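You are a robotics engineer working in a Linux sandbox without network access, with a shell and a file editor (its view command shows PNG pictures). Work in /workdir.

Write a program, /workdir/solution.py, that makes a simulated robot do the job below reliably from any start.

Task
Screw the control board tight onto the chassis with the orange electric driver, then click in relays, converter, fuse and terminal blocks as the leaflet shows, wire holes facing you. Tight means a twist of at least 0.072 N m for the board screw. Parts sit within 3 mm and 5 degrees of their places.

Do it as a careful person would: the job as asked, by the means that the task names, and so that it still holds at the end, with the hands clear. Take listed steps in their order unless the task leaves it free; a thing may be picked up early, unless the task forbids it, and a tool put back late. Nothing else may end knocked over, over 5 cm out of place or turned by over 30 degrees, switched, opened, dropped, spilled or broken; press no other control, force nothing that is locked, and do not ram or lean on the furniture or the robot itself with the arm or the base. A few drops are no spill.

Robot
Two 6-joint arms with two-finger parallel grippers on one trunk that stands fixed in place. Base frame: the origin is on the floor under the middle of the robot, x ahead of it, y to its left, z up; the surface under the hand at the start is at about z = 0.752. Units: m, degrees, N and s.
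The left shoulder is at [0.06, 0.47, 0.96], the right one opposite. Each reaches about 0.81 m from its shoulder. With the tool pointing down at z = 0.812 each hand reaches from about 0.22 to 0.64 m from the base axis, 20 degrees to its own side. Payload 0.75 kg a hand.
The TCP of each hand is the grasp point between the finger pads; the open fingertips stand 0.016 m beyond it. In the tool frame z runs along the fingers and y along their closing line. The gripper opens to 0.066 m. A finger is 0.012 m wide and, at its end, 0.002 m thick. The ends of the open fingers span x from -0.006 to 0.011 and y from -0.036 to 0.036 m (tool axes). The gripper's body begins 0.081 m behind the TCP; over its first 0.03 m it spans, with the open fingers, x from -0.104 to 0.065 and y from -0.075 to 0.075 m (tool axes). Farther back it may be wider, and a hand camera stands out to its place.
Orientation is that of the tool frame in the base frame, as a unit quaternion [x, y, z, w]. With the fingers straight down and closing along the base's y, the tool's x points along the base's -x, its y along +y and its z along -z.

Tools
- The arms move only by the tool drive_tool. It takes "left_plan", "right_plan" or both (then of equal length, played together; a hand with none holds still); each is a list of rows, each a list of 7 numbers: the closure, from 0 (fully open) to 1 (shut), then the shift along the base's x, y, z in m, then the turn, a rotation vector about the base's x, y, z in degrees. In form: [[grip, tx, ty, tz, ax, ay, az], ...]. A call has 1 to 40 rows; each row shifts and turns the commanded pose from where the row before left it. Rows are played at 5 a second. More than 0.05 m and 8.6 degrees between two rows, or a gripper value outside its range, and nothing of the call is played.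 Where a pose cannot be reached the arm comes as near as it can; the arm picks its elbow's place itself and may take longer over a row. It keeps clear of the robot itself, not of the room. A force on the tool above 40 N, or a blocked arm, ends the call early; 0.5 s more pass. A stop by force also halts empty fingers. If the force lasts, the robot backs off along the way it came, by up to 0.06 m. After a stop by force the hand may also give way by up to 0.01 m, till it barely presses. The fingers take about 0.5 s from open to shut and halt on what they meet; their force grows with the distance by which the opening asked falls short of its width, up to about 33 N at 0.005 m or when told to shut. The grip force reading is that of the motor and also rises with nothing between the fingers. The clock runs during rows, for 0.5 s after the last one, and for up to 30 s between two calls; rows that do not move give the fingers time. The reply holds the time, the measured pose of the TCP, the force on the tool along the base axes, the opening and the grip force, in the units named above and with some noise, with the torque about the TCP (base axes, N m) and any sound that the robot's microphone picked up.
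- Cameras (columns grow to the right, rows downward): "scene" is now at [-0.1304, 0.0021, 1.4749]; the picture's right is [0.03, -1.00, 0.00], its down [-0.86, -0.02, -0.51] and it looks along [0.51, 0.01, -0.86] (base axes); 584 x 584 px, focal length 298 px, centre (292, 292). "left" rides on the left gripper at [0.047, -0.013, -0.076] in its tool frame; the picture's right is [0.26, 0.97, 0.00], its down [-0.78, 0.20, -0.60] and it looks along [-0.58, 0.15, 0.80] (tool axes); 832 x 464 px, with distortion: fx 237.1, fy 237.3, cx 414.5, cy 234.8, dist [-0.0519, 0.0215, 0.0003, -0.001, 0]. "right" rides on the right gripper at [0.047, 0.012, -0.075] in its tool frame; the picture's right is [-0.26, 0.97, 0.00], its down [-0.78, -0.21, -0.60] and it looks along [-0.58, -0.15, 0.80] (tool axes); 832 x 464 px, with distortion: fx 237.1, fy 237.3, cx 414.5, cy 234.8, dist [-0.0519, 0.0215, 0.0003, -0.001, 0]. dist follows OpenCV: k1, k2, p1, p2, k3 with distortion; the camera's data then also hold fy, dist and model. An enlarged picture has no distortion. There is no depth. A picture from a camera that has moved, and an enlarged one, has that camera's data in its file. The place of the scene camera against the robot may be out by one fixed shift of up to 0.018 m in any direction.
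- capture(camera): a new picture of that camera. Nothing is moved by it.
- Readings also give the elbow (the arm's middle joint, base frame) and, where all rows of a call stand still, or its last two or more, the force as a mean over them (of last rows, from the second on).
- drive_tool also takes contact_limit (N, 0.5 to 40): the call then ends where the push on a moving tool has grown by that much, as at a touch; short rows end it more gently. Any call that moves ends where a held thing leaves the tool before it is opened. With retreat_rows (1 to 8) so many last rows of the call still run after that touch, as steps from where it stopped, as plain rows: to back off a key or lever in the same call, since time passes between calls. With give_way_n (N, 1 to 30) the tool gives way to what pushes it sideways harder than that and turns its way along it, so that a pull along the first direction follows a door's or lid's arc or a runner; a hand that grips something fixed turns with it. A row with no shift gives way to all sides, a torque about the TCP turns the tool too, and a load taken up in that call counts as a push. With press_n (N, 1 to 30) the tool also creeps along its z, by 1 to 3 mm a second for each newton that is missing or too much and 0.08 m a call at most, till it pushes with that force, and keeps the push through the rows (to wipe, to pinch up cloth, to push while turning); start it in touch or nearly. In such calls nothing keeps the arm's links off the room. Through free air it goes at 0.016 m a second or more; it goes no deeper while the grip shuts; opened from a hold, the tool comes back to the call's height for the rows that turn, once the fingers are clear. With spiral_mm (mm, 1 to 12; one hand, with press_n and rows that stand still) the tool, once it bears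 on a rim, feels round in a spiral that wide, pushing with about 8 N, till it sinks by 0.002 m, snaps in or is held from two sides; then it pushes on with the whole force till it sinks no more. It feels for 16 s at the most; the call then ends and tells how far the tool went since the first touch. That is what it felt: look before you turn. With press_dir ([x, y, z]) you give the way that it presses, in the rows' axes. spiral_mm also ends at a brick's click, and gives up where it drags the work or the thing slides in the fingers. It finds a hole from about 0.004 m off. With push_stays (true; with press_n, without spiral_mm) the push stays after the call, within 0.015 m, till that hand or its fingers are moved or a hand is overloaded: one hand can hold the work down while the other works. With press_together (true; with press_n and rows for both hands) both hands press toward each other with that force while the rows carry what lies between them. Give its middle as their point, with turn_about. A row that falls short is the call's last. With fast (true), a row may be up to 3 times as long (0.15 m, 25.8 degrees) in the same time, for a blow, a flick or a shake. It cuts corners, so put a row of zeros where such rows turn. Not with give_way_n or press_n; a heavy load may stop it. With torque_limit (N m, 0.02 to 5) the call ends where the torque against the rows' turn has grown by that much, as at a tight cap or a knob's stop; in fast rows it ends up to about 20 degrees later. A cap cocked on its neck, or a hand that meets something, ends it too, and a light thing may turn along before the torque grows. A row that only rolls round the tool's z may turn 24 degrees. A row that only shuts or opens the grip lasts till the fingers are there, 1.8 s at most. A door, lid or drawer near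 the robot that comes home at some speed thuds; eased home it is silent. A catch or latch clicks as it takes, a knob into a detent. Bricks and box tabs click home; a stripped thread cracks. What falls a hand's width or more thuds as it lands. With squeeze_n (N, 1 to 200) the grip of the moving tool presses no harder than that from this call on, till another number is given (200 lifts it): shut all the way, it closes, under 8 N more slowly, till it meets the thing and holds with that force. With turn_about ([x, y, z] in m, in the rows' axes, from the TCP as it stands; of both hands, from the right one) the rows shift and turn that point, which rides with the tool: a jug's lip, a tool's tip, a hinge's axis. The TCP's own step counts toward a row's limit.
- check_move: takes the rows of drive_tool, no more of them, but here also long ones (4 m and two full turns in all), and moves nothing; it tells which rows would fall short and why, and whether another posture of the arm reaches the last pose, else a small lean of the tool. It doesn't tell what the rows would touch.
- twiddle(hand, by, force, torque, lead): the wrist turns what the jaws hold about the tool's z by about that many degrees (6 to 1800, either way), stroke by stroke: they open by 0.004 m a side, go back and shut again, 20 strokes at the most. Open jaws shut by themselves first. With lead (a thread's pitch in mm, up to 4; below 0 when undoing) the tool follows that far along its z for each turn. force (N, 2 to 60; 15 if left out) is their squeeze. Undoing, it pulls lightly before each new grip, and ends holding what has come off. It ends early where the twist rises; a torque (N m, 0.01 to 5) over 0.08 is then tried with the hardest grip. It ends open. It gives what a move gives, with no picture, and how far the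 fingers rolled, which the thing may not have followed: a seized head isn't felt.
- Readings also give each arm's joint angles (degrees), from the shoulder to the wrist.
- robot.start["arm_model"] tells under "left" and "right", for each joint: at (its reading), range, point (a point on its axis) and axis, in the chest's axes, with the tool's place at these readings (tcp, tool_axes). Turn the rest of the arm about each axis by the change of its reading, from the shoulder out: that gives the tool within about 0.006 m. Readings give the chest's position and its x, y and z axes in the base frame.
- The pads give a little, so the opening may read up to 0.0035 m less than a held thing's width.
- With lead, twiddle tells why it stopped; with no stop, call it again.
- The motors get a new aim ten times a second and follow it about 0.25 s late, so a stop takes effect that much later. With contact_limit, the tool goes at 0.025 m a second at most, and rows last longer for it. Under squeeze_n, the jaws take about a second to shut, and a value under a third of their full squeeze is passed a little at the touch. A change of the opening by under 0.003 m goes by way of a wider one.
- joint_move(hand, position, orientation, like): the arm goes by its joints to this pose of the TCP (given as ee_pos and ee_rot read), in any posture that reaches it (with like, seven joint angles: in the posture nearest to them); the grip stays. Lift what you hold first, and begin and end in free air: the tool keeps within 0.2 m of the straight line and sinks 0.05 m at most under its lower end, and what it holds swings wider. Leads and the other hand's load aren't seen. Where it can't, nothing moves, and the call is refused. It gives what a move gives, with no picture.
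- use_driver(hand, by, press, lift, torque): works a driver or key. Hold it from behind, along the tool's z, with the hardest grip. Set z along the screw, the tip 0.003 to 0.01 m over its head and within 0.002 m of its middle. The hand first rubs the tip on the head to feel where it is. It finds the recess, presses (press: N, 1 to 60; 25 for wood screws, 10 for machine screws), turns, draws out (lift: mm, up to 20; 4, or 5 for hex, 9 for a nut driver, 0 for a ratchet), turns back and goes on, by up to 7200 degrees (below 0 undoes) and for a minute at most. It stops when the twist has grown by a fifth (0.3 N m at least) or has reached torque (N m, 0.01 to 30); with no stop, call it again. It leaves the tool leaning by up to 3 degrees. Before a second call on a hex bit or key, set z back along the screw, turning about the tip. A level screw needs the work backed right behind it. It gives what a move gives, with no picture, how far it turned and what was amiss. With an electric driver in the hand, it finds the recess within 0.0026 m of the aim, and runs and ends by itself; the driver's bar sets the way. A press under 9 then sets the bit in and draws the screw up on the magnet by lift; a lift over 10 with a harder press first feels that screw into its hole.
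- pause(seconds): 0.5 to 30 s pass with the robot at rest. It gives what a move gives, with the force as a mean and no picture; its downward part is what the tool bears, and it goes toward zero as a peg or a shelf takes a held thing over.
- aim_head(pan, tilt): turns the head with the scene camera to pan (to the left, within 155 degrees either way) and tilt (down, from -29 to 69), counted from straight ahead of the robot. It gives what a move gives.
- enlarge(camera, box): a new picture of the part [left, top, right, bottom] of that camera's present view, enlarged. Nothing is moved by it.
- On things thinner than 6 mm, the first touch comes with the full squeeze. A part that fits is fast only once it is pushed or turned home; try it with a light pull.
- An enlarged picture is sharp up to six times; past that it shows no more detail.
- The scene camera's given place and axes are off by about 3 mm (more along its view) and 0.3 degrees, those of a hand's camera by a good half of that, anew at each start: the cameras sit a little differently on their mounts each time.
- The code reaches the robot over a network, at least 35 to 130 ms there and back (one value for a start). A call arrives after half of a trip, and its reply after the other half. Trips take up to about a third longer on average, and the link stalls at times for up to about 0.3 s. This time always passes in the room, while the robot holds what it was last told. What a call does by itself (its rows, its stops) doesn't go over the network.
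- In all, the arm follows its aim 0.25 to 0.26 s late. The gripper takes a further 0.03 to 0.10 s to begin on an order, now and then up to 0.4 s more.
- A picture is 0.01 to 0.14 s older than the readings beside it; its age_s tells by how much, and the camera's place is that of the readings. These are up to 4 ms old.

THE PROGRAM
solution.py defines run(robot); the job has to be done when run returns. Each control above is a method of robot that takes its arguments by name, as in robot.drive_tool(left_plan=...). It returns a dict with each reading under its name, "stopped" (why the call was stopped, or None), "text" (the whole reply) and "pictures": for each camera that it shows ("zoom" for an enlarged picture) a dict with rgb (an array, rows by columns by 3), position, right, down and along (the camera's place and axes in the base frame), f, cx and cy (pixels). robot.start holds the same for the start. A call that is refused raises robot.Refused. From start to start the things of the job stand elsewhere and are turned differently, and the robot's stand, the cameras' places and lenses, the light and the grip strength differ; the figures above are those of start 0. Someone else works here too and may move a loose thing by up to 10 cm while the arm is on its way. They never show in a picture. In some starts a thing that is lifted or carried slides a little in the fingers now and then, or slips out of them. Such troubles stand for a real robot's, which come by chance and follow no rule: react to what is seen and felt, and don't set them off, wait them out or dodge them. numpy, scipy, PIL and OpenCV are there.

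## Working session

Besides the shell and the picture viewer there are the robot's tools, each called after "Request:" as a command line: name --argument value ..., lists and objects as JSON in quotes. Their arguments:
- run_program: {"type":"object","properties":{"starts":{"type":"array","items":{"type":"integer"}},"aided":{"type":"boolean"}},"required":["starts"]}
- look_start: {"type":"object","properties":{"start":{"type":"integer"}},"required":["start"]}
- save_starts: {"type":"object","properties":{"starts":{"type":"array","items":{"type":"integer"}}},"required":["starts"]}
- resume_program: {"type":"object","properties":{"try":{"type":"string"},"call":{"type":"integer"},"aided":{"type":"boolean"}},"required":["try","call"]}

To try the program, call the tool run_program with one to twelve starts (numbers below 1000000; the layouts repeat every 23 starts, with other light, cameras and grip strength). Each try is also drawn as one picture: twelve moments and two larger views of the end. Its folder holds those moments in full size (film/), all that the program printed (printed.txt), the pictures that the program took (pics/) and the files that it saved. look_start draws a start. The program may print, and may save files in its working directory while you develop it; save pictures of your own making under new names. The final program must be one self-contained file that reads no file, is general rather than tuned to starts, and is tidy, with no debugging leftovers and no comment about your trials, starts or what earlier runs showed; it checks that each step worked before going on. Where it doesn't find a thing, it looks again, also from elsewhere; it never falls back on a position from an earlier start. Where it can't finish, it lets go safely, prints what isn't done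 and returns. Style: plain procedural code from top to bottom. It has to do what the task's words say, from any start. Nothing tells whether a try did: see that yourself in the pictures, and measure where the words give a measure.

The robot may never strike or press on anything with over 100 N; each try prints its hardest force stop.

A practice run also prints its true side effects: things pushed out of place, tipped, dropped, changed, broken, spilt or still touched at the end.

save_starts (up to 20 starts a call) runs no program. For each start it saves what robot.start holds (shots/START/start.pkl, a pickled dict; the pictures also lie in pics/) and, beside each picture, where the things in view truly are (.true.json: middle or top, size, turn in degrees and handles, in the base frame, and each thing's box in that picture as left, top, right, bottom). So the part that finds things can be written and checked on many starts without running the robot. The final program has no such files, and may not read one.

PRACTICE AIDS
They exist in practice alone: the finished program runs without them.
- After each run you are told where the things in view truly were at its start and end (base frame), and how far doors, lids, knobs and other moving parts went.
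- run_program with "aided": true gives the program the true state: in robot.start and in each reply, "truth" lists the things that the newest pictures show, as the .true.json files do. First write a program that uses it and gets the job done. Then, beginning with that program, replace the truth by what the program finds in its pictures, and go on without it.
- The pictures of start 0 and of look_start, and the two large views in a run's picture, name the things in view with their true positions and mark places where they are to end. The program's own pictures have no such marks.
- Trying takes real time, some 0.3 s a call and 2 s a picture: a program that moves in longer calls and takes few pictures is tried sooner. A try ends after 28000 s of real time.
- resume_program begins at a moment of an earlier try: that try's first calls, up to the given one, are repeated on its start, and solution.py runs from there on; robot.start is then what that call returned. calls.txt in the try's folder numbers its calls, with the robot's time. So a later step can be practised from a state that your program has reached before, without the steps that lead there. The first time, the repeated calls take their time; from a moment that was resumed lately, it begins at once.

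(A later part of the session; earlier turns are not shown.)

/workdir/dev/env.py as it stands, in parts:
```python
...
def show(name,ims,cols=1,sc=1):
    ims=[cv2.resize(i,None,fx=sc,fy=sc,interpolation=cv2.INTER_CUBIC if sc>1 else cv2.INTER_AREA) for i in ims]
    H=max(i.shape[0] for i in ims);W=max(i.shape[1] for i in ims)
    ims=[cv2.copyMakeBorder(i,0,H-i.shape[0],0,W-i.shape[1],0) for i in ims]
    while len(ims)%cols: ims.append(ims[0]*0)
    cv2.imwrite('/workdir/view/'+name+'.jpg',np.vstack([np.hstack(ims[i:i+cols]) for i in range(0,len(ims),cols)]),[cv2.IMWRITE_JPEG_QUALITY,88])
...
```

Request:
run_program --starts '[234,235,236,237,238,239,240,241,242,243,244,245]'

```text
start 234: the program ran to its end; ended at 911 s after 672 calls; force stops 0; side effects: none; picture: runs/045_start234/film.png
truly, at the start (base frame, m): control board middle [0.348, 0.289, 0.775], turned -86.0 degrees; board screw middle [0.575, -0.228, 0.75], turned -52.0 degrees; board screw middle [0.418, -0.474, 0.754], turned 157.0 degrees; board screw middle [0.369, -0.249, 0.75], turned 88.0 degrees; board screw middle [0.565, -0.145, 0.75], turned -111.0 degrees; blue relay middle [0.633, -0.007, 0.757], turned -93.0 degrees; yellow relay middle [0.278, 0.001, 0.757], turned 96.0 degrees; yellow relay middle [0.562, 0.228, 0.761], turned 74.0 degrees; blue relay middle [0.287, 0.124, 0.757], turned -35.0 degrees; white converter middle [0.646, 0.23, 0.749], turned -21.0 degrees; red fuse carrier middle [0.514, 0.288, 0.757], turned 160.0 degrees; grey terminal block middle [0.389, -0.519, 0.751], turned -77.0 degrees; green terminal block middle [0.294, -0.188, 0.751], turned -7.0 degrees; orange terminal block middle [0.476, -0.519, 0.751], turned -64.0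 degrees; control chassis middle [0.43, -0.05, 0.765], turned -90.0 degrees; electric cross screwdriver middle [0.574, -0.337, 0.899], turned -90.0 degrees
truly, at the end (base frame, m): control board middle [0.43, -0.05, 0.785], turned -90.0 degrees; board screw middle [0.367, -0.15, 0.766], turned 89.0 degrees; blue relay middle [0.477, -0.106, 0.792], turned -90.0 degrees; yellow relay middle [0.478, -0.031, 0.792], turned -91.0 degrees; yellow relay middle [0.478, -0.069, 0.792], turned -90.0 degrees; blue relay middle [0.478, 0.006, 0.792], turned -91.0 degrees; white converter middle [0.428, 0.008, 0.784], turned -90.0 degrees; red fuse carrier middle [0.427, -0.105, 0.787], turned -90.0 degrees; grey terminal block middle [0.373, -0.056, 0.786], turned -90.0 degrees; green terminal block middle [0.373, -0.002, 0.786], turned -90.0 degrees; orange terminal block middle [0.372, -0.102, 0.786], turned -90.0 degrees; cross screwdriver middle [0.575, -0.424, 0.841], turned -90.0 degrees; terminal tray middle [0.415, -0.37, 0.744], turned -90.0 degrees
truly, parts that move: way bar (green end pushed in: it drives in; red: o slides from -5 (shut) to 5 (open) mm: 5 at the start, 5 to 5 on the way, 5 at the end; electric cross screwdriver shaft turns from 0 (shut) to 360 (open) degrees: -0 at the start, -10958.1 to -0 on the way, -10957.9 at the end
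The screw at (-63, -100) is tight: it twists back with 0.42 N m.
The screw at (63, -100) is tight: it twists back with 0.33 N m.
The screw at (-63, 100) is tight: it twists back with 0.4 N m.
The screw at (63, 100) is tight: it twists back with 0.21 N m.
The control unit is put together.

start 235: the program ran to its end; ended at 1015 s after 692 calls; force stops 0; side effects: none; picture: runs/045_start235/film.png
truly, at the start (base frame, m): control board middle [0.36, 0.332, 0.775], turned -87.0 degrees; board screw middle [0.366, -0.457, 0.75], turned 124.0 degrees; board screw middle [0.6, -0.133, 0.75], turned -168.0 degrees; board screw middle [0.396, -0.454, 0.75], turned -92.0 degrees; blue relay middle [0.572, 0.202, 0.761], turned 165.0 degrees; yellow relay middle [0.46, 0.496, 0.757], turned 134.0 degrees; yellow relay middle [0.582, 0.496, 0.757], turned 13.0 degrees; blue relay middle [0.723, 0.404, 0.757], turned 91.0 degrees; white converter middle [0.568, 0.346, 0.753], turned -18.0 degrees; red fuse carrier middle [0.648, 0.059, 0.753], turned 172.0 degrees; grey terminal block middle [0.356, -0.171, 0.751], turned -51.0 degrees; green terminal block middle [0.344, -0.082, 0.751], turned -25.0 degrees; orange terminal block middle [0.562, -0.391, 0.751], turned 140.0 degrees; control chassis middle [0.48, 0.0, 0.765], turned -90.0 degrees; terminal tray middle [0.474, -0.295, 0.744], turned -88.0 degrees; electric cross screwdriver middle [0.624, -0.288, 0.899], turned -90.0 degrees
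truly, at the end (base frame, m): control board middle [0.479, 0.001, 0.785], turned -90.0 degrees; blue relay middle [0.527, 0.056, 0.793], turned -90.0 degrees; yellow relay middle [0.527, 0.02, 0.792], turned -91.0 degrees; yellow relay middle [0.527, -0.018, 0.792], turned -91.0 degrees; blue relay middle [0.527, -0.055, 0.792], turned -90.0 degrees; white converter middle [0.477, 0.059, 0.784], turned -90.0 degrees; red fuse carrier middle [0.477, -0.054, 0.787], turned -89.0 degrees; grey terminal block middle [0.422, -0.005, 0.786], turned -90.0 degrees; green terminal block middle [0.422, 0.049, 0.786], turned -90.0 degrees; orange terminal block middle [0.422, -0.051, 0.786], turned -90.0 degrees
truly, parts that move: way bar (green end pushed in: it drives in; red: o slides from -5 (shut) to 5 (open) mm: 5 at the start, 5 to 5 on the way, 5 at the end; electric cross screwdriver shaft turns from 0 (shut) to 360 (open) degrees: -0 at the start, -11959.2 to -0 on the way, -11959.2 at the end
The screw at (-63, -100) is tight: it twists back with 0.23 N m.
The screw at (63, -100) is tight: it twists back with 0.34 N m.
The screw at (-63, 100) is tight: it twists back with 0.41 N m.
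The screw at (63, 100) is tight: it twists back with 0.32 N m.
The control unit is put together.

start 236: the program ran to its end; ended at 1010 s after 709 calls; force stops 0; side effects: none; picture: runs/045_start236/film.png
truly, at the start (base frame, m): control board middle [0.465, 0.232, 0.775], turned -97.0 degrees; board screw middle [0.364, -0.508, 0.75], turned 18.0 degrees; board screw middle [0.405, -0.221, 0.75], turned 98.0 degrees; board screw middle [0.359, -0.195, 0.75], turned -163.0 degrees; board screw middle [0.394, -0.13, 0.75], turned 165.0 degrees; blue relay middle [0.658, 0.322, 0.761], turned -52.0 degrees; yellow relay middle [0.382, -0.035, 0.757], turned 12.0 degrees; yellow relay middle [0.653, 0.243, 0.761], turned -70.0 degrees; blue relay middle [0.609, 0.379, 0.761], turned 96.0 degrees; white converter middle [0.509, 0.414, 0.749], turned 178.0 degrees; red fuse carrier middle [0.673, 0.171, 0.757], turned -134.0 degrees; grey terminal block middle [0.546, -0.56, 0.751], turned 161.0 degrees; green terminal block middle [0.434, -0.425, 0.751], turned 116.0 degrees; orange terminal block middle [0.451, -0.245, 0.751], turned -78.0 degrees; electric cross screwdriver middle [0.674, -0.338, 0.899], turned -90.0 degrees; terminal tray middle [0.515, -0.37, 0.744], turned -90.0 degrees
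truly, at the end (base frame, m): control board middle [0.529, -0.05, 0.785], turned -90.0 degrees; board screw middle [0.467, -0.15, 0.766], turned -15.0 degrees; board screw middle [0.467, 0.05, 0.766], turned 101.0 degrees; board screw middle [0.593, -0.15, 0.766], turned 12.0 degrees; board screw middle [0.593, 0.05, 0.766], turned 69.0 degrees; blue relay middle [0.578, 0.006, 0.792], turned -91.0 degrees; yellow relay middle [0.577, -0.031, 0.792], turned -91.0 degrees; yellow relay middle [0.578, -0.069, 0.792], turned -90.0 degrees; blue relay middle [0.577, -0.107, 0.792], turned -91.0 degrees; white converter middle [0.528, 0.008, 0.784], turned -91.0 degrees; red fuse carrier middle [0.527, -0.105, 0.787], turned -90.0 degrees; grey terminal block middle [0.472, -0.056, 0.786], turned -90.0 degrees; green terminal block middle [0.473, -0.002, 0.786], turned -90.0 degrees; orange terminal block middle [0.472, -0.102, 0.786], turned -90.0 degrees
truly, parts that move: way bar (green end pushed in: it drives in; red: o slides from -5 (shut) to 5 (open) mm: 5 at the start, 5 to 5 on the way, 5 at the end; electric cross screwdriver shaft turns from 0 (shut) to 360 (open) degrees: -0 at the start, -0 to -0 on the way, -0 at the end
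The screw at (-63, -100) is tight: it twists back with 0.2 N m.
The screw at (63, -100) is tight: it twists back with 0.23 N m.
The screw at (-63, 100) is tight: it twists back with 0.42 N m.
The screw at (63, 100) is tight: it twists back with 0.2 N m.
The control unit is put together.

start 237: the program ran to its end; ended at 956 s after 692 calls; force stops 0; side effects: none; picture: runs/045_start237/film.png
truly, at the start (base frame, m): control board middle [0.37, 0.365, 0.775], turned -91.0 degrees; board screw middle [0.292, -0.338, 0.75], turned -167.0 degrees; board screw middle [0.418, -0.234, 0.754], turned -43.0 degrees; board screw middle [0.312, -0.064, 0.75], turned -177.0 degrees; board screw middle [0.293, -0.375, 0.75], turned 112.0 degrees; blue relay middle [0.578, 0.097, 0.757], turned -113.0 degrees; yellow relay middle [0.299, 0.214, 0.757], turned -103.0 degrees; yellow relay middle [0.505, 0.281, 0.761], turned 41.0 degrees; blue relay middle [0.471, 0.571, 0.757], turned 168.0 degrees; white converter middle [0.637, 0.368, 0.749], turned 5.0 degrees; red fuse carrier middle [0.56, 0.393, 0.757], turned -129.0 degrees; grey terminal block middle [0.395, -0.407, 0.751], turned -89.0 degrees; green terminal block middle [0.513, -0.133, 0.751], turned -19.0 degrees; orange terminal block middle [0.416, -0.152, 0.755], turned 76.0 degrees; control chassis middle [0.43, 0.05, 0.765], turned -90.0 degrees; relay tray middle [0.531, 0.367, 0.744], turned -90.0 degrees
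truly, at the end (base frame, m): control board middle [0.431, 0.05, 0.785], turned -90.0 degrees; board screw middle [0.368, -0.05, 0.766], turned 167.0 degrees; blue relay middle [0.478, 0.106, 0.792], turned -90.0 degrees; yellow relay middle [0.479, 0.031, 0.792], turned -90.0 degrees; yellow relay middle [0.478, 0.069, 0.792], turned -90.0 degrees; blue relay middle [0.479, -0.006, 0.792], turned -90.0 degrees; white converter middle [0.428, 0.108, 0.784], turned -90.0 degrees; red fuse carrier middle [0.429, -0.005, 0.787], turned -90.0 degrees; grey terminal block middle [0.374, 0.044, 0.786], turned -90.0 degrees; green terminal block middle [0.373, 0.098, 0.786], turned -90.0 degrees; orange terminal block middle [0.374, -0.002, 0.786], turned -90.0 degrees; board rest middle [0.37, 0.365, 0.75], turned -91.0 degrees
truly, parts that move: way bar (green end pushed in: it drives in; red: o slides from -5 (shut) to 5 (open) mm: 5 at the start, 5 to 5 on the way, 5 at the end; electric cross screwdriver shaft turns from 0 (shut) to 360 (open) degrees: -0.1 at the start, -10879.6 to -0.1 on the way, -10879.6 at the end
The screw at (-63, -100) is tight: it twists back with 0.33 N m.
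The screw at (63, -100) is tight: it twists back with 0.22 N m.
The screw at (-63, 100) is tight: it twists back with 0.44 N m.
The screw at (63, 100) is tight: it twists back with 0.24 N m.
The control unit is put together.

start 238: the program ran to its end; ended at 1144 s after 851 calls; force stops 0; side effects: none; picture: runs/045_start238/film.png
truly, at the start (base frame, m): control board middle [0.365, 0.26, 0.775], turned -90.0 degrees; board screw middle [0.352, 0.121, 0.75], turned 135.0 degrees; board screw middle [0.263, -0.06, 0.75], turned 75.0 degrees; board screw middle [0.272, -0.03, 0.75], turned -134.0 degrees; blue relay middle [0.565, -0.104, 0.757], turned -49.0 degrees; yellow relay middle [0.652, 0.226, 0.757], turned 92.0 degrees; yellow relay middle [0.563, 0.195, 0.761], turned 151.0 degrees; blue relay middle [0.587, -0.028, 0.757], turned 87.0 degrees; white converter middle [0.469, 0.432, 0.749], turned -18.0 degrees; red fuse carrier middle [0.42, 0.12, 0.753], turned 139.0 degrees; grey terminal block middle [0.507, -0.393, 0.751], turned -46.0 degrees; green terminal block middle [0.463, -0.318, 0.751], turned 179.0 degrees; orange terminal block middle [0.433, -0.56, 0.751], turned 27.0 degrees; control chassis middle [0.43, -0.05, 0.765], turned -90.0 degrees; relay tray middle [0.535, 0.27, 0.744], turned -90.0 degrees; electric cross screwdriver middle [0.574, -0.337, 0.899], turned -90.0 degrees
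truly, at the end (base frame, m): control board middle [0.43, -0.05, 0.785], turned -90.0 degrees; board screw middle [0.367, -0.15, 0.766], turned -60.0 degrees; blue relay middle [0.478, 0.006, 0.792], turned -90.0 degrees; yellow relay middle [0.478, -0.069, 0.792], turned -90.0 degrees; yellow relay middle [0.478, -0.031, 0.792], turned -90.0 degrees; blue relay middle [0.479, -0.106, 0.792], turned -90.0 degrees; white converter middle [0.428, 0.008, 0.784], turned -90.0 degrees; red fuse carrier middle [0.429, -0.105, 0.787], turned -90.0 degrees; grey terminal block middle [0.373, -0.057, 0.786], turned -89.0 degrees; green terminal block middle [0.373, -0.003, 0.786], turned -90.0 degrees; orange terminal block middle [0.374, -0.103, 0.786], turned -89.0 degrees; cross screwdriver middle [0.575, -0.424, 0.841], turned -90.0 degrees; terminal tray middle [0.408, -0.382, 0.744], turned -83.0 degrees
truly, parts that move: way bar (green end pushed in: it drives in; red: o slides from -5 (shut) to 5 (open) mm: 5 at the start, 5 to 5 on the way, 5 at the end; electric cross screwdriver shaft turns from 0 (shut) to 360 (open) degrees: -0 at the start, -12530.4 to -0 on the way, -12530.4 at the end
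While trying to fetch out what is hard to reach: the blue relay has left the right hand
The screw at (-63, -100) is tight: it twists back with 0.27 N m.
The screw at (63, -100) is tight: it twists back with 0.26 N m.
The screw at (-63, 100) is tight: it twists back with 0.32 N m.
The screw at (63, 100) is tight: it twists back with 0.2 N m.
While trying to click in the grey terminal block at (-57, -6): the grey terminal block has left the right hand
The control unit is put together.

start 239: the program ran to its end; ended at 904 s after 660 calls; force stops 0; side effects: none; picture: runs/045_start239/film.png
truly, at the start (base frame, m): control board middle [0.415, 0.41, 0.775], turned -90.0 degrees; board screw middle [0.347, 0.252, 0.75], turned 98.0 degrees; board screw middle [0.391, -0.235, 0.75], turned -157.0 degrees; board screw middle [0.362, -0.013, 0.75], turned -87.0 degrees; blue relay middle [0.625, 0.188, 0.757], turned -25.0 degrees; yellow relay middle [0.298, 0.35, 0.757], turned -61.0 degrees; yellow relay middle [0.427, 0.27, 0.757], turned 101.0 degrees; blue relay middle [0.577, 0.507, 0.761], turned 149.0 degrees; white converter middle [0.654, 0.387, 0.753], turned 139.0 degrees; red fuse carrier middle [0.473, 0.554, 0.753], turned -61.0 degrees; grey terminal block middle [0.339, -0.255, 0.751], turned -162.0 degrees; green terminal block middle [0.363, -0.315, 0.751], turned -142.0 degrees; orange terminal block middle [0.39, -0.404, 0.751], turned 27.0 degrees; control chassis middle [0.48, 0.1, 0.765], turned -90.0 degrees; terminal tray middle [0.465, -0.22, 0.744], turned -90.0 degrees; electric cross screwdriver middle [0.624, -0.187, 0.899], turned -90.0 degrees
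truly, at the end (base frame, m): control board middle [0.48, 0.1, 0.785], turned -90.0 degrees; board screw middle [0.543, 0.2, 0.766], turned -24.0 degrees; board screw middle [0.543, 0.0, 0.766], turned 126.0 degrees; board screw middle [0.417, 0.2, 0.766], turned 167.0 degrees; blue relay middle [0.527, 0.156, 0.792], turned -90.0 degrees; yellow relay middle [0.527, 0.081, 0.792], turned -90.0 degrees; yellow relay middle [0.528, 0.119, 0.792], turned -90.0 degrees; blue relay middle [0.528, 0.044, 0.792], turned -90.0 degrees; white converter middle [0.477, 0.158, 0.784], turned -90.0 degrees; red fuse carrier middle [0.478, 0.045, 0.787], turned -90.0 degrees; grey terminal block middle [0.423, 0.094, 0.786], turned -90.0 degrees; green terminal block middle [0.422, 0.148, 0.786], turned -90.0 degrees; orange terminal block middle [0.423, 0.048, 0.786], turned -90.0 degrees; board rest middle [0.415, 0.41, 0.75], turned -90.0 degrees
truly, parts that move: way bar (green end pushed in: it drives in; red: o slides from -5 (shut) to 5 (open) mm: 5 at the start, 5 to 5 on the way, 5 at the end; electric cross screwdriver shaft turns from 0 (shut) to 360 (open) degrees: -0 at the start, -10638.6 to -0 on the way, -10638.6 at the end
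The screw at (-63, -100) is tight: it twists back with 0.2 N m.
The screw at (63, -100) is tight: it twists back with 0.23 N m.
The screw at (-63, 100) is tight: it twists back with 0.47 N m.
The screw at (63, 100) is tight: it twists back with 0.2 N m.
The control unit is put together.

start 240: the program ran to its end; ended at 998 s after 782 calls; force stops 0; side effects: none; picture: runs/045_start240/film.png
truly, at the start (base frame, m): control board middle [0.403, 0.302, 0.775], turned -94.0 degrees; board screw middle [0.417, -0.168, 0.75], turned -152.0 degrees; board screw middle [0.338, -0.112, 0.75], turned -47.0 degrees; blue relay middle [0.497, 0.522, 0.757], turned -152.0 degrees; yellow relay middle [0.633, 0.262, 0.761], turned -1.0 degrees; yellow relay middle [0.553, 0.304, 0.761], turned -13.0 degrees; blue relay middle [0.616, 0.382, 0.761], turned -122.0 degrees; white converter middle [0.728, 0.339, 0.749], turned -47.0 degrees; red fuse carrier middle [0.441, 0.484, 0.753], turned -135.0 degrees; grey terminal block middle [0.391, -0.299, 0.751], turned -156.0 degrees; green terminal block middle [0.579, -0.175, 0.751], turned 159.0 degrees; orange terminal block middle [0.548, -0.262, 0.751], turned -28.0 degrees; control chassis middle [0.48, 0.0, 0.765], turned -90.0 degrees; electric cross screwdriver middle [0.624, -0.288, 0.899], turned -90.0 degrees; relay tray middle [0.585, 0.32, 0.744], turned -90.0 degrees; terminal tray middle [0.465, -0.32, 0.744], turned -90.0 degrees
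truly, at the end (base frame, m): control board middle [0.48, 0.0, 0.785], turned -90.0 degrees; board screw middle [0.543, -0.1, 0.77], turned 153.0 degrees; board screw middle [0.543, 0.1, 0.77], turned -15.0 degrees; blue relay middle [0.497, 0.522, 0.757], turned -152.0 degrees; yellow relay middle [0.633, 0.262, 0.761], turned -1.0 degrees; yellow relay middle [0.553, 0.304, 0.761], turned -13.0 degrees; blue relay middle [0.616, 0.382, 0.761], turned -122.0 degrees; white converter middle [0.728, 0.339, 0.749], turned -47.0 degrees; red fuse carrier middle [0.441, 0.484, 0.753], turned -135.0 degrees; grey terminal block middle [0.323, -0.071, 0.751], turned -121.0 degrees; green terminal block middle [0.579, -0.175, 0.751], turned 159.0 degrees; orange terminal block middle [0.548, -0.262, 0.751], turned -28.0 degrees
truly, parts that move: electric cross screwdriver shaft turns from 0 (shut) to 360 (open) degrees: -0 at the start, -1046.4 to 0.5 on the way, -1046.3 at the end; way bar (green end pushed in: it drives in; red: o slides from -5 (shut) to 5 (open) mm: 5 at the start, 5 to 5 on the way, 5 at the end
While trying to tighten the screw at (-63, -100): the screw doesn't stand in its hole
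While trying to tighten the screw at (-63, -100): no screw is to be seen
While trying to tighten the screw at (-63, -100): no screw is to be seen
While trying to tighten the screw at (-63, -100): no screw is to be seen
While trying to tighten the screw at (-63, -100): no screw is to be seen
While trying to tighten the screw at (-63, -100): no screw is to be seen
Not done: tighten the screw at (-63, -100); tighten the screw at (63, -100); tighten the screw at (-63, 100); tighten the screw at (63, 100); put the driver back; click in the blue relay at (48.3, 56.3); click in the yellow relay at (48.3, 19); click in the yellow relay at (48.3, -19); click in the blue relay at (48.3, -56.3); click in the converter at (-1.8, 58.1); click in the fuse at (-1.8, -55.3); click in the green terminal block at (-57, 48); click in the grey terminal block at (-57, -6); click in the orange terminal block at (-57, -52.2)

start 241: the program ran to its end; ended at 1079 s after 788 calls; force stops 0; side effects: none; picture: runs/045_start241/film.png
truly, at the start (base frame, m): control board middle [0.384, 0.392, 0.775], turned -93.0 degrees; board screw middle [0.624, 0.02, 0.75], turned -70.0 degrees; board screw middle [0.43, -0.08, 0.75], turned 51.0 degrees; board screw middle [0.339, -0.335, 0.75], turned -23.0 degrees; board screw middle [0.597, -0.001, 0.75], turned -52.0 degrees; blue relay middle [0.733, 0.499, 0.757], turned 124.0 degrees; yellow relay middle [0.565, 0.426, 0.761], turned 53.0 degrees; yellow relay middle [0.559, 0.509, 0.761], turned 5.0 degrees; blue relay middle [0.566, 0.56, 0.761], turned 159.0 degrees; white converter middle [0.632, 0.105, 0.749], turned -67.0 degrees; red fuse carrier middle [0.672, 0.436, 0.753], turned -132.0 degrees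; grey terminal block middle [0.341, 0.027, 0.751], turned -31.0 degrees; green terminal block middle [0.542, -0.235, 0.751], turned -127.0 degrees; orange terminal block middle [0.615, -0.108, 0.751], turned -174.0 degrees; terminal tray middle [0.465, -0.22, 0.744], turned -90.0 degrees; electric cross screwdriver middle [0.624, -0.188, 0.899], turned -90.0 degrees
truly, at the end (base frame, m): control board middle [0.48, 0.101, 0.785], turned -90.0 degrees; board screw middle [0.418, 0.201, 0.766], turned -80.0 degrees; blue relay middle [0.528, 0.045, 0.792], turned -91.0 degrees; yellow relay middle [0.528, 0.081, 0.792], turned -90.0 degrees; yellow relay middle [0.528, 0.119, 0.792], turned -90.0 degrees; blue relay middle [0.528, 0.157, 0.792], turned -91.0 degrees; white converter middle [0.478, 0.159, 0.784], turned -90.0 degrees; red fuse carrier middle [0.478, 0.046, 0.787], turned -90.0 degrees; grey terminal block middle [0.423, 0.095, 0.786], turned -90.0 degrees; green terminal block middle [0.423, 0.149, 0.786], turned -90.0 degrees; orange terminal block middle [0.423, 0.049, 0.786], turned -91.0 degrees; board rest middle [0.384, 0.392, 0.75], turned -93.0 degrees
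truly, parts that move: way bar (green end pushed in: it drives in; red: o slides from -5 (shut) to 5 (open) mm: 5 at the start, 5 to 5 on the way, 5 at the end; electric cross screwdriver shaft turns from 0 (shut) to 360 (open) degrees: -0 at the start, -12925.1 to -0 on the way, -12925.1 at the end
The screw at (-63, -100) is tight: it twists back with 0.45 N m.
The screw at (63, -100) is tight: it twists back with 0.21 N m.
The screw at (-63, 100) is tight: it twists back with 0.44 N m.
The screw at (63, 100) is tight: it twists back with 0.22 N m.
While trying to click in the grey terminal block at (-57, -6): the grey terminal block isn't where it was seen
The control unit is put together.

start 242: the program ran to its end; ended at 891 s after 654 calls; force stops 0; side effects: none; picture: runs/045_start242/film.png
truly, at the start (base frame, m): control board middle [0.324, 0.156, 0.775], turned -90.0 degrees; board screw middle [0.449, -0.457, 0.754], turned -175.0 degrees; board screw middle [0.263, -0.307, 0.75], turned 47.0 degrees; board screw middle [0.303, -0.331, 0.75], turned -49.0 degrees; board screw middle [0.351, -0.407, 0.75], turned 173.0 degrees; blue relay middle [0.66, 0.176, 0.757], turned 56.0 degrees; yellow relay middle [0.592, -0.132, 0.757], turned -14.0 degrees; yellow relay middle [0.585, -0.017, 0.757], turned -170.0 degrees; blue relay middle [0.68, 0.254, 0.757], turned 161.0 degrees; white converter middle [0.388, 0.305, 0.749], turned 127.0 degrees; red fuse carrier middle [0.571, -0.087, 0.753], turned -159.0 degrees; grey terminal block middle [0.292, -0.547, 0.751], turned -149.0 degrees; green terminal block middle [0.563, -0.233, 0.751], turned 109.0 degrees; orange terminal block middle [0.38, -0.327, 0.751],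 turned 24.0 degrees; control chassis middle [0.43, -0.15, 0.765], turned -90.0 degrees; electric cross screwdriver middle [0.574, -0.438, 0.899], turned -90.0 degrees
truly, at the end (base frame, m): control board middle [0.429, -0.15, 0.785], turned -90.0 degrees; board screw middle [0.493, -0.05, 0.766], turned 49.0 degrees; board screw middle [0.367, -0.25, 0.766], turned -50.0 degrees; board screw middle [0.493, -0.25, 0.766], turned -148.0 degrees; board screw middle [0.367, -0.05, 0.766], turned 137.0 degrees; blue relay middle [0.477, -0.094, 0.792], turned -90.0 degrees; yellow relay middle [0.477, -0.131, 0.792], turned -90.0 degrees; yellow relay middle [0.477, -0.169, 0.792], turned -90.0 degrees; blue relay middle [0.477, -0.206, 0.792], turned -90.0 degrees; white converter middle [0.427, -0.092, 0.784], turned -90.0 degrees; red fuse carrier middle [0.427, -0.205, 0.787], turned -91.0 degrees; grey terminal block middle [0.372, -0.156, 0.786], turned -90.0 degrees; green terminal block middle [0.372, -0.102, 0.786], turned -90.0 degrees; orange terminal block middle [0.372, -0.202, 0.786], turned -90.0 degrees; cross screwdriver middle [0.575, -0.524, 0.841], turned -90.0 degrees; electric cross screwdriver middle [0.573, -0.44, 0.899], turned -90.0 degrees
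truly, parts that move: way bar (green end pushed in: it drives in; red: o slides from -5 (shut) to 5 (open) mm: 5 at the start, 5 to 5 on the way, 5 at the end; electric cross screwdriver shaft turns from 0 (shut) to 360 (open) degrees: -0 at the start, -13838.6 to -0 on the way, -13838.6 at the end
The screw at (-63, -100) is tight: it twists back with 0.35 N m.
The screw at (63, -100) is tight: it twists back with 0.27 N m.
The screw at (-63, 100) is tight: it twists back with 0.27 N m.
The screw at (63, 100) is tight: it twists back with 0.28 N m.
The control unit is put together.

start 243: the program ran to its end; ended at 1075 s after 782 calls; force stops 0; side effects: none; picture: runs/045_start243/film.png
truly, at the start (base frame, m): control board middle [0.366, 0.451, 0.775], turned -89.0 degrees; board screw middle [0.403, -0.325, 0.754], turned -98.0 degrees; board screw middle [0.26, -0.236, 0.75], turned -155.0 degrees; board screw middle [0.316, -0.058, 0.75], turned 85.0 degrees; blue relay middle [0.556, 0.61, 0.757], turned 140.0 degrees; yellow relay middle [0.554, 0.454, 0.761], turned 160.0 degrees; yellow relay middle [0.567, 0.401, 0.761], turned 172.0 degrees; blue relay middle [0.485, 0.59, 0.757], turned 26.0 degrees; white converter middle [0.552, 0.338, 0.753], turned 99.0 degrees; red fuse carrier middle [0.658, 0.455, 0.753], turned 102.0 degrees; grey terminal block middle [0.321, -0.272, 0.751], turned -141.0 degrees; green terminal block middle [0.493, -0.183, 0.751], turned -129.0 degrees; orange terminal block middle [0.487, -0.355, 0.751], turned 156.0 degrees; relay tray middle [0.527, 0.388, 0.744], turned -89.0 degrees; control chassis middle [0.43, 0.1, 0.765], turned -90.0 degrees; electric cross screwdriver middle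 [0.574, -0.188, 0.899], turned -90.0 degrees
truly, at the end (base frame, m): control board middle [0.43, 0.1, 0.785], turned -90.0 degrees; blue relay middle [0.478, 0.044, 0.792], turned -90.0 degrees; yellow relay middle [0.478, 0.081, 0.792], turned -90.0 degrees; yellow relay middle [0.478, 0.119, 0.792], turned -89.0 degrees; blue relay middle [0.478, 0.156, 0.792], turned -90.0 degrees; white converter middle [0.428, 0.158, 0.784], turned -90.0 degrees; red fuse carrier middle [0.428, 0.045, 0.788], turned -91.0 degrees; grey terminal block middle [0.373, 0.094, 0.786], turned -91.0 degrees; green terminal block middle [0.373, 0.148, 0.786], turned -90.0 degrees; orange terminal block middle [0.373, 0.048, 0.786], turned -91.0 degrees; board rest middle [0.366, 0.451, 0.75], turned -89.0 degrees
truly, parts that move: way bar (green end pushed in: it drives in; red: o slides from -5 (shut) to 5 (open) mm: 5 at the start, 5 to 5 on the way, 5 at the end; electric cross screwdriver shaft turns from 0 (shut) to 360 (open) degrees: -0 at the start, -13282.1 to -0 on the way, -13282 at the end
While trying to seat the board: the board has left the left hand
While trying to seat the board: no board is to be seen
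The screw at (-63, -100) is tight: it twists back with 0.45 N m.
The screw at (63, -100) is tight: it twists back with 0.35 N m.
The screw at (-63, 100) is tight: it twists back with 0.46 N m.
The screw at (63, 100) is tight: it twists back with 0.24 N m.
While trying to click in the yellow relay at (48.3, 19): the yellow relay isn't where it was seen
The control unit is put together.

start 244: the program ran to its end; ended at 952 s after 724 calls; force stops 0; side effects: none; picture: runs/045_start244/film.png
truly, at the start (base frame, m): control board middle [0.341, 0.277, 0.775], turned -91.0 degrees; board screw middle [0.263, -0.146, 0.75], turned 38.0 degrees; board screw middle [0.397, -0.524, 0.75], turned 39.0 degrees; board screw middle [0.533, -0.21, 0.75], turned -176.0 degrees; board screw middle [0.419, -0.33, 0.754], turned 74.0 degrees; blue relay middle [0.625, 0.145, 0.757], turned 41.0 degrees; yellow relay middle [0.573, -0.057, 0.757], turned -77.0 degrees; yellow relay middle [0.745, 0.287, 0.757], turned 156.0 degrees; blue relay middle [0.554, 0.29, 0.761], turned 126.0 degrees; white converter middle [0.469, 0.456, 0.749], turned -46.0 degrees; red fuse carrier middle [0.462, 0.122, 0.753], turned 77.0 degrees; grey terminal block middle [0.36, -0.37, 0.751], turned 0.0 degrees; green terminal block middle [0.572, -0.168, 0.751], turned -68.0 degrees; orange terminal block middle [0.345, -0.222, 0.751], turned -115.0 degrees; control chassis middle [0.43, -0.05, 0.765], turned -90.0 degrees; relay tray middle [0.52, 0.272, 0.744], turned -90.0 degrees
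truly, at the end (base frame, m): control board middle [0.43, -0.05, 0.785], turned -90.0 degrees; board screw middle [0.367, -0.15, 0.766], turned 11.0 degrees; board screw middle [0.367, 0.05, 0.766], turned 34.0 degrees; blue relay middle [0.478, -0.106, 0.792], turned -90.0 degrees; yellow relay middle [0.478, -0.031, 0.792], turned -90.0 degrees; yellow relay middle [0.478, -0.069, 0.792], turned -90.0 degrees; blue relay middle [0.478, 0.006, 0.792], turned -90.0 degrees; white converter middle [0.428, 0.008, 0.784], turned -90.0 degrees; red fuse carrier middle [0.428, -0.105, 0.787], turned -90.0 degrees; grey terminal block middle [0.373, -0.056, 0.786], turned -90.0 degrees; green terminal block middle [0.373, -0.002, 0.786], turned -90.0 degrees; orange terminal block middle [0.373, -0.102, 0.786], turned -90.0 degrees; cross screwdriver middle [0.575, -0.424, 0.841], turned -90.0 degrees
truly, parts that move: way bar (green end pushed in: it drives in; red: o slides from -5 (shut) to 5 (open) mm: 5 at the start, 5 to 5 on the way, 5 at the end; electric cross screwdriver shaft turns from 0 (shut) to 360 (open) degrees: -0 at the start, -11945.6 to -0 on the way, -11945.6 at the end
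While trying to seat the board: the board has left the left hand
The screw at (-63, -100) is tight: it twists back with 0.28 N m.
The screw at (63, -100) is tight: it twists back with 0.41 N m.
The screw at (-63, 100) is tight: it twists back with 0.34 N m.
The screw at (63, 100) is tight: it twists back with 0.24 N m.
The control unit is put together.

start 245: the program ran to its end; ended at 1085 s after 816 calls; force stops 0; side effects: none; picture: runs/045_start245/film.png
truly, at the start (base frame, m): control board middle [0.389, 0.331, 0.775], turned -100.0 degrees; board screw middle [0.359, -0.476, 0.75], turned -147.0 degrees; board screw middle [0.447, -0.268, 0.754], turned 106.0 degrees; board screw middle [0.397, -0.291, 0.75], turned -26.0 degrees; board screw middle [0.543, -0.387, 0.75], turned 71.0 degrees; blue relay middle [0.504, 0.502, 0.757], turned -56.0 degrees; yellow relay middle [0.552, 0.23, 0.761], turned -90.0 degrees; yellow relay middle [0.684, 0.338, 0.757], turned -33.0 degrees; blue relay middle [0.605, 0.385, 0.761], turned -167.0 degrees; white converter middle [0.739, 0.386, 0.749], turned 175.0 degrees; red fuse carrier middle [0.619, 0.008, 0.753], turned -127.0 degrees; grey terminal block middle [0.34, -0.135, 0.751], turned 154.0 degrees; green terminal block middle [0.337, -0.381, 0.751], turned -48.0 degrees; orange terminal block middle [0.401, -0.222, 0.751], turned -94.0 degrees; control chassis middle [0.48, 0.0, 0.765], turned -90.0 degrees; relay tray middle [0.585, 0.32, 0.744], turned -90.0 degrees
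truly, at the end (base frame, m): control board middle [0.48, 0.0, 0.785], turned -90.0 degrees; board screw middle [0.417, -0.1, 0.766], turned 118.0 degrees; board screw middle [0.543, 0.1, 0.766], turned 82.0 degrees; board screw middle [0.543, -0.1, 0.766], turned -74.0 degrees; board screw middle [0.417, 0.1, 0.766], turned -24.0 degrees; blue relay middle [0.528, -0.056, 0.792], turned -90.0 degrees; yellow relay middle [0.528, 0.019, 0.792], turned -90.0 degrees; yellow relay middle [0.528, -0.019, 0.792], turned -90.0 degrees; blue relay middle [0.528, 0.056, 0.792], turned -90.0 degrees; white converter middle [0.478, 0.058, 0.784], turned -90.0 degrees; red fuse carrier middle [0.478, -0.055, 0.787], turned -90.0 degrees; grey terminal block middle [0.423, -0.006, 0.786], turned -90.0 degrees; green terminal block middle [0.423, 0.048, 0.786], turned -91.0 degrees; orange terminal block middle [0.423, -0.052, 0.786], turned -90.0 degrees
truly, parts that move: way bar (green end pushed in: it drives in; red: o slides from -5 (shut) to 5 (open) mm: 5 at the start, 5 to 5 on the way, 5 at the end; electric cross screwdriver shaft turns from 0 (shut) to 360 (open) degrees: -0 at the start, -16642.2 to -0 on the way, -16642.2 at the end
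The screw at (-63, -100) is tight: it twists back with 0.31 N m.
The screw at (63, -100) is tight: it twists back with 0.41 N m.
The screw at (-63, 100) is tight: it twists back with 0.36 N m.
The screw at (63, 100) is tight: it twists back with 0.18 N m.
While trying to click in the grey terminal block at (-57, -6): the grey terminal block isn't where it was seen
The control unit is put together.
```

View /workdir/runs/045_start240/film.png

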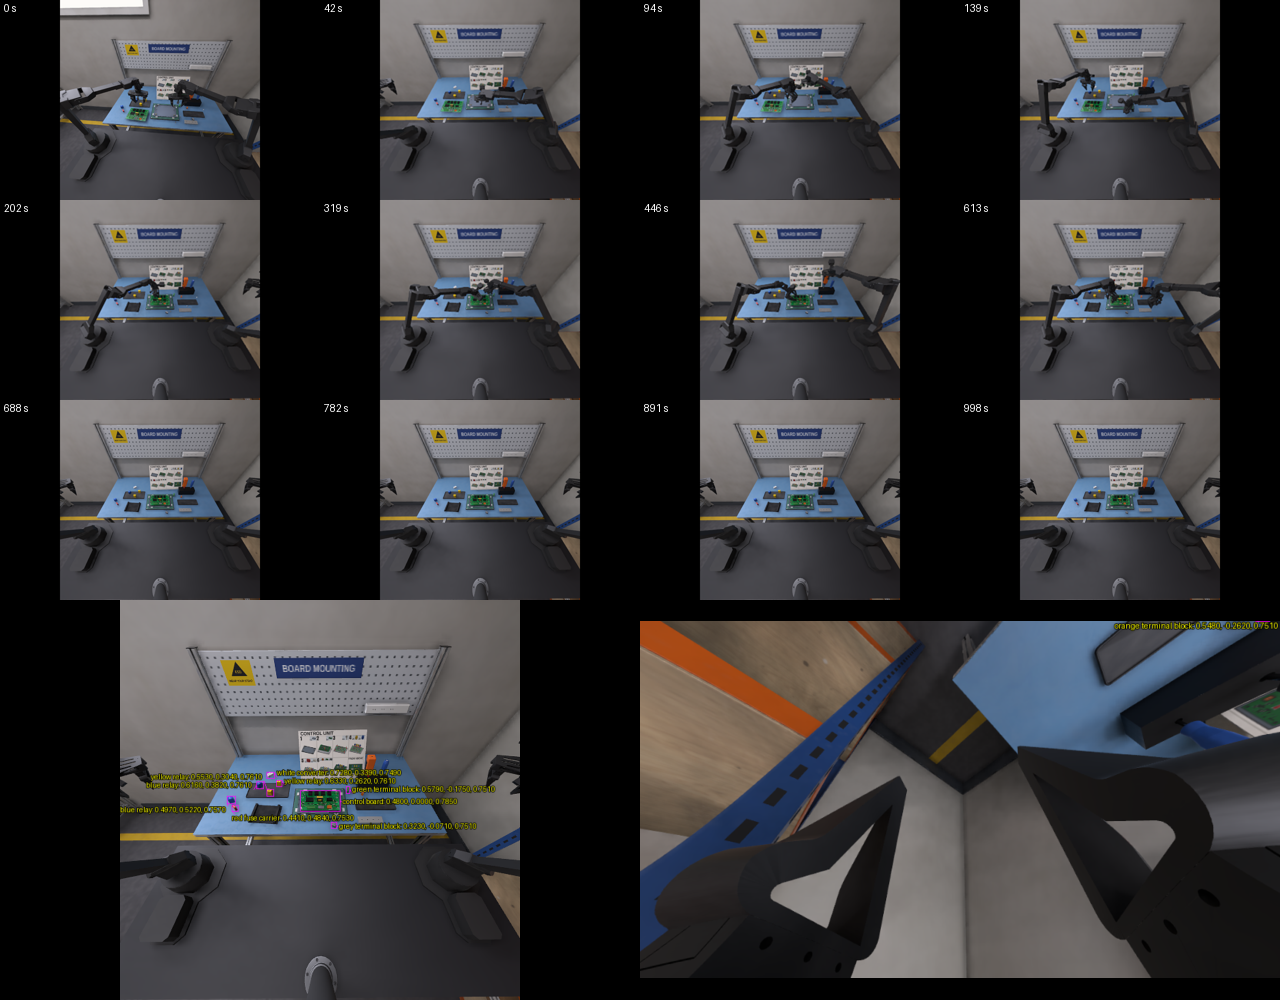

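```bash
cd /workdir && cp solution.py dev/good_045.py; ls runs/045_start240; ls runs/045_start240/pics | wc -l; ls runs/045_start240/pics | head -5; wc -l runs/045_start240/calls.txt; head -5 runs/045_start240/calls.txt | cut -c1-300; cat sk.py; cat dev/env.py
```

```text
calls.txt
film
film.png
pics
printed.txt
solution.py
1010
000_left.json
000_left.png
000_right.json
000_right.png
000_scene.json
782 runs/045_start240/calls.txt
1 0.8 s joint_move
2 4.3 s drive_tool
3 5.2 s joint_move
4 9.5 s drive_tool
5 10.7 s aim_head
import sys,glob,cv2,numpy as np
# sk.py run cols scale pat...
exec(open('/workdir/dev/env.py').read())
run,cols,sc=sys.argv[1],int(sys.argv[2]),float(sys.argv[3])
fs=[f for p in sys.argv[4:] for f in sorted(glob.glob('runs/%s/%s*.jpg'%(run,p if p[0].isalpha() else 'sk_'+p.zfill(4))))]
print([f.split('/')[-1][:-4] for f in fs]);show('a',[cv2.imread(f) for f in fs],cols,sc)
import glob,sys
sys.path.insert(0,'/workdir/dev')
for f in sorted(glob.glob('/workdir/src/[a-z]_*.py'))+['/workdir/dev/hooks.py']: exec(compile(open(f).read(),f,'exec'))
DEV['sk']=False
def bgr(p): return np.clip(p['rgb'][:,:,::-1],0,255).astype(np.uint8)
def show(name,ims,cols=1,sc=1):
    ims=[cv2.resize(i,None,fx=sc,fy=sc,interpolation=cv2.INTER_CUBIC if sc>1 else cv2.INTER_AREA) for i in ims]
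    H=max(i.shape[0] for i in ims);W=max(i.shape[1] for i in ims)
    ims=[cv2.copyMakeBorder(i,0,H-i.shape[0],0,W-i.shape[1],0) for i in ims]
    while len(ims)%cols: ims.append(ims[0]*0)
    cv2.imwrite('/workdir/view/'+name+'.jpg',np.vstack([np.hstack(ims[i:i+cols]) for i in range(0,len(ims),cols)]),[cv2.IMWRITE_JPEG_QUALITY,88])
def pk(p): return Fat(open(sorted(glob.glob('/workdir/runs/'+p))[-1],'rb')).load()
def log(run):
    f=open(sorted(glob.glob('/workdir/runs/'+run+'/log2.pkl'))[-1],'rb');L=[]
    while True:
        try: L.append(pickle.load(f))
        except EOFError: return L
def adjust(make,P,pics,frame,sig=spread(0.3,0.05),reaches=(10,8,6,5,4,3,3),free=None,prior=0.05,blockers=()):
    """fit the numbers P of a model make(**P); each picture may shift by sig"""
    ks=free or list(P);P=dict(P);F0=frame if isinstance(frame,list) else [frame]*len(pics);T=list(F0)
    for reach in reaches:
        M=make(**P);D=[]
        for k in ks:
            e=make(**dict(P,**{k:P[k]+1e-4}))['edges'];D.append((e[:,AT]-M['edges'][:,AT])/1e-4 if len(e)==len(M['edges']) else 0*M['edges'][:,AT])
        D=np.stack(D,-1);H=np.eye(len(ks))*prior;g=np.zeros(len(ks));sh=[]
        for i,pic in enumerate(pics):
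            r=fit([pic],M,T[i],sig,(reach,),blockers,prior=F0[i]);T[i]=F=r['frame'];sh.append(r['share'])
            keep,found,n,w=match_edges(pic,M,F,reach,blockers)
            if not len(keep): continue
            pts=carry(F,M['edges'][keep,AT]);loc=carry(inverse(pic['frame']),pts)
            pull=(np.c_[n,-(n*loc[:,:2]).sum(1)/loc[:,2]]*pic['f']/loc[:,2:])@pic['frame'][:3,:3].T
            A=np.c_[pull,np.cross(pts-F0[i][:3,3],pull)];B=np.einsum('ni,nik->nk',pull@F[:3,:3],D[keep]);m=((found-project(pic,pts))*n).sum(1)
            w=w/(1+(m/(reach/2.5))**2)**2
            U=np.linalg.inv(A.T@(A*w[:,None])+np.diag(sig**-2.));W=B.T@(A*w[:,None])
            H+=B.T@(B*w[:,None])-W@U@W.T;g+=B.T@(w*m)-W@U@(A.T@(w*m)-twist_between(F0[i],F)/sig**2)
        for k,d in zip(ks,np.linalg.solve(H,g)): P[k]+=d
    print({k:round(float(P[k]),2) for k in ks},np.array(sh))
    return P,T
def cast(pic,uv,point,normal):
    e=pic['frame'][:3,3];w=rays(pic,uv);return e+w*(((point-e)@normal)/(w@normal))[...,None]
import json
def fromfile(f,frame,g):
    p=json.load(open(f[:-4]+'.json'));p['rgb']=cv2.imread(f)[:,:,::-1];return as_picture(p,given_frame(p) if frame is None else frame,g)
def rectify(p,F,z,xr,yr,s=8):
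    xs=np.arange(xr[1],xr[0],-1/s);ys=np.arange(yr[1],yr[0],-1/s);A,B=np.meshgrid(xs,ys,indexing='ij')
    im=np.clip(255*(np.clip(sample(p['rgb'],project(p,carry(F,np.stack([A,B,A*0+z],-1)*MM))),0,255)/255)**.6,0,255).astype(np.uint8)[:,:,::-1].copy()
    for x in range(int(np.ceil(xr[0]/10))*10,xr[1],10): v=int((xr[1]-x)*s);im[v:v+1,::5]=(255,0,255);cv2.putText(im,str(x),(0,v),0,.4,(0,255,255))
    for y in range(int(np.ceil(yr[0]/10))*10,yr[1],10): u=int((yr[1]-y)*s);im[::5,u:u+1]=(255,0,255);cv2.putText(im,str(y),(u,10),0,.4,(0,255,255))
    return im

import functools,io,contextlib
@functools.lru_cache(None)
def tape(run):
    L={l[0]:l for l in log(run)};ns=[n for n in L if L[n][1] in('enlarge','capture')]
    fs=sorted(glob.glob('/workdir/runs/%s/pics/*.png'%run),key=lambda f:int(os.path.basename(f).split('_')[0]))
    return L,dict(zip(ns,fs[-len(ns):]))
class Tape:
    Refused=KeyError
    def __init__(s,run): s.L,s.P=tape(run)
    def __getattr__(s,name):
        def call(**k):
            DEV['n']+=1;n=DEV['n'];assert s.L[n][1]==name,(n,name,s.L[n][1]);r=dict(s.L[n][3])
            if n in s.P:
                assert k['camera']==s.L[n][2]['camera']
                p=json.load(open(s.P[n][:-4]+'.json'));p['rgb']=cv2.imread(s.P[n])[:,:,::-1];r['pictures']={'zoom':p,k['camera']:p}
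            return r
        return call
def snaps(runs,name):
    return [(f.split('/')[-2],int(f.split('/')[-1][3:7])) for f in sorted(glob.glob('/workdir/runs/%s/fn_*_%s.pkl'%(runs,name)))]
def snap(run,n,name):
    n=max(m for _,m in snaps(run,name) if m<=n)
    job,a,k=pk('%s/fn_%04d_%s.pkl'%(run,n,name));job['robot']=Tape(run);job.setdefault('lost at',{});DEV['n']=n
    for x in job['arms']: x.setdefault('first hold',x['hold'])
    return job,a,k
def replay(run,n,name):
    job,a,k=snap(run,n,name)
    try: r=globals()[name](job,*a,**k)
    except Trouble as e: r=e;print('Trouble',e)
    return job,a,r
def quiet(): return contextlib.redirect_stdout(io.StringIO())
def true_at(run,n,name,near=None):
    L=tape(run)[0]
    for m in range(n,0,-1):
        T=[t for t in (L[m][3].get('truth') or [] if m in L else []) if name in t['name'] and (near is None or norm(np.array(t['centre'])-near)<0.05)]
        if T: return T[0] if near is None else min(T,key=lambda t:norm(np.array(t['centre'])-near))
```

```bash
cd /workdir && awk '$2>440 && $2<560' runs/045_start240/calls.txt | awk '{printf "%s:%s:%s ", $1,$2,substr($4,1,3)}'; echo; ls runs/045_start240/pics/*.png | xargs -n1 basename | sed 's/.png//' | tr '\n' ' ' | cut -c1-600; cat runs/045_start240/pics/200_*.json; awk '$4=="enlarge"||$4=="capture"{n++; if($2>440&&$2<560) printf "%s->%d ",$1,n}' runs/045_start240/calls.txt
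```

```text
327:440.2:dri 328:441.4:dri 329:443.3:dri 330:444.7:dri 331:446.4:dri 332:448.6:dri 333:449.7:dri 334:451.9:dri 335:452.1:enl 336:452.2:enl 337:457.8:dri 338:461.5:dri 339:461.6:cap 340:461.8:enl 341:461.9:enl 342:462.1:enl 343:462.2:enl 344:462.4:enl 345:462.5:enl 346:462.7:enl 347:462.8:enl 348:463.0:enl 349:463.1:enl 350:470.0:dri 351:470.1:enl 352:470.8:enl 353:471.0:enl 354:476.2:dri 355:476.3:cap 356:476.4:enl 357:476.6:enl 358:476.8:enl 359:476.9:enl 360:477.0:enl 361:477.2:enl 362:477.3:enl 363:477.5:enl 364:477.6:enl 365:477.8:enl 366:484.9:dri 367:485.0:enl 368:485.6:enl 369:485.8:enl 370:488.5:dri 371:488.6:enl 372:488.9:enl 373:492.2:dri 374:492.3:enl 375:492.6:enl 376:496.7:dri 377:496.8:enl 378:497.0:enl 379:503.7:dri 380:503.9:enl 381:504.1:enl 382:508.8:dri 383:509.0:enl 384:509.2:enl 385:512.2:dri 386:512.4:enl 387:513.1:enl 388:513.2:enl 389:515.9:dri 390:516.0:enl 391:516.3:enl 392:520.3:dri 393:520.4:enl 394:521.3:enl 395:525.1:dri 396:525.2:enl 397:525.4:enl 398:527.8:dri 399:527.9:enl 400:528.1:enl 401:533.2:dri 402:533.3:enl 403:533.5:enl 404:539.4:dri 405:539.5:enl 406:540.0:enl 407:543.2:dri 408:543.3:enl 409:543.5:enl 410:547.7:dri 411:547.8:enl 412:548.0:enl 413:550.7:dri 414:550.9:enl 415:551.1:enl 416:553.7:dri 417:553.8:enl 418:554.1:enl 419:558.2:dri 420:558.4:enl 421:558.6:enl 
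000_left 000_right 000_scene 008_scene 009_scene 010_zoom 011_zoom 012_zoom 013_zoom 014_zoom 015_zoom 016_zoom 017_zoom 018_zoom 019_zoom 022_zoom 023_zoom 024_zoom 026_zoom 029_zoom 031_zoom 035_zoom 036_zoom 037_zoom 040_zoom 043_zoom 045_zoom 048_zoom 049_zoom 050_zoom 052_zoom 053_zoom 056_zoom 057_zoom 060_zoom 061_zoom 063_zoom 064_zoom 067_zoom 068_zoom 070_zoom 071_zoom 074_zoom 075_zoom 078_zoom 079_zoom 082_zoom 083_zoom 085_zoom 086_zoom 087_zoom 090_zoom 091_zoom 092_zoom 095_zoom 096_zoom 097_zoom 099_zoom 106_zoom 107_zoom 108_zoom 115_zoom 116_zoom 117_zoom 119_zoom 128_zoom 12
{"position": [0.4771, -0.523, 0.8668], "right": [-0.649, 0.738, 0.1848], "down": [0.4143, 0.1392, 0.8994], "along": [0.638, 0.6602, -0.3961], "f": 668.2, "cx": 440.9, "cy": 556.4, "age_s": 0.037}335->173 336->174 339->175 340->176 341->177 342->178 343->179 344->180 345->181 346->182 347->183 348->184 349->185 351->186 352->187 353->188 355->189 356->190 357->191 358->192 359->193 360->194 361->195 362->196 363->197 364->198 365->199 367->200 368->201 369->202 371->203 372->204 374->205 375->206 377->207 378->208 380->209 381->210 383->211 384->212 386->213 387->214 388->215 390->216 391->217 393->218 394->219 396->220 397->221 399->222 400->223 402->224 403->225 405->226 406->227 408->228 409->229 411->230 412->231 414->232 415->233 417->234 418->235 420->236 421->237 
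```

```bash
cd /workdir && awk '$1>255 && $1<330' runs/045_start240/calls.txt | awk '{printf "%s:%s:%s ", $1,$2,substr($4,1,3)}'; cat > pp.py <<'E'
import sys,glob,cv2,numpy as np
exec(open('/workdir/dev/env.py').read())
run,cols,sc=sys.argv[1],int(sys.argv[2]),float(sys.argv[3])
fs=[f for p in sys.argv[4:] for f in sorted(glob.glob('runs/%s/pics/%s_*.png'%(run,p.zfill(3))))]
ims=[]
for f in fs:
    i=cv2.imread(f);i=cv2.resize(i,None,fx=464/i.shape[0],fy=464/i.shape[0]);w=i.shape[1];i=i[:,(w-464)//2:(w+464)//2].copy()
    ims.append(cv2.putText(i,f.split('/')[-1][:3],(5,25),0,.8,(255,255,0),2))
show('a',ims,cols,sc)
E
```

```text
256:352.0:dri 257:352.1:enl 258:353.6:dri 259:354.4:dri 260:355.3:dri 261:356.9:dri 262:358.0:dri 263:360.0:dri 264:365.4:dri 265:371.6:dri 266:376.9:dri 267:377.0:enl 268:378.4:dri 269:378.5:enl 270:378.7:enl 271:378.9:enl 272:379.0:enl 273:380.9:dri 274:381.8:dri 275:383.5:dri 276:385.0:dri 277:386.6:dri 278:386.8:enl 279:386.9:enl 280:387.1:enl 281:388.1:dri 282:390.4:dri 283:390.5:enl 284:390.7:enl 285:390.9:enl 286:400.7:dri 287:400.8:enl 288:401.2:enl 289:401.4:enl 290:403.8:dri 291:404.0:enl 292:405.9:dri 293:407.4:dri 294:410.7:dri 295:415.5:dri 296:415.6:enl 297:415.8:enl 298:415.9:enl 299:416.1:enl 300:418.9:dri 301:419.0:enl 302:419.2:enl 303:419.4:enl 304:419.6:enl 305:420.2:enl 306:420.4:enl 307:421.7:dri 308:423.1:dri 309:424.6:dri 310:426.4:dri 311:428.2:dri 312:428.3:enl 313:428.5:enl 314:428.6:enl 315:430.4:dri 316:430.5:enl 317:430.7:enl 318:430.8:enl 319:435.8:dri 320:436.0:enl 321:436.2:enl 322:436.3:enl 323:438.1:dri 324:438.2:enl 325:438.4:enl 326:438.6:enl 327:440.2:dri 328:441.4:dri 329:443.3:dri 
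```

```bash
cd /workdir && python3 pp.py 045_start240 5 0.75 278 279 280 283 284 285 302 303 305 306 312 313 314 316 317
```

```text
(no output)
```

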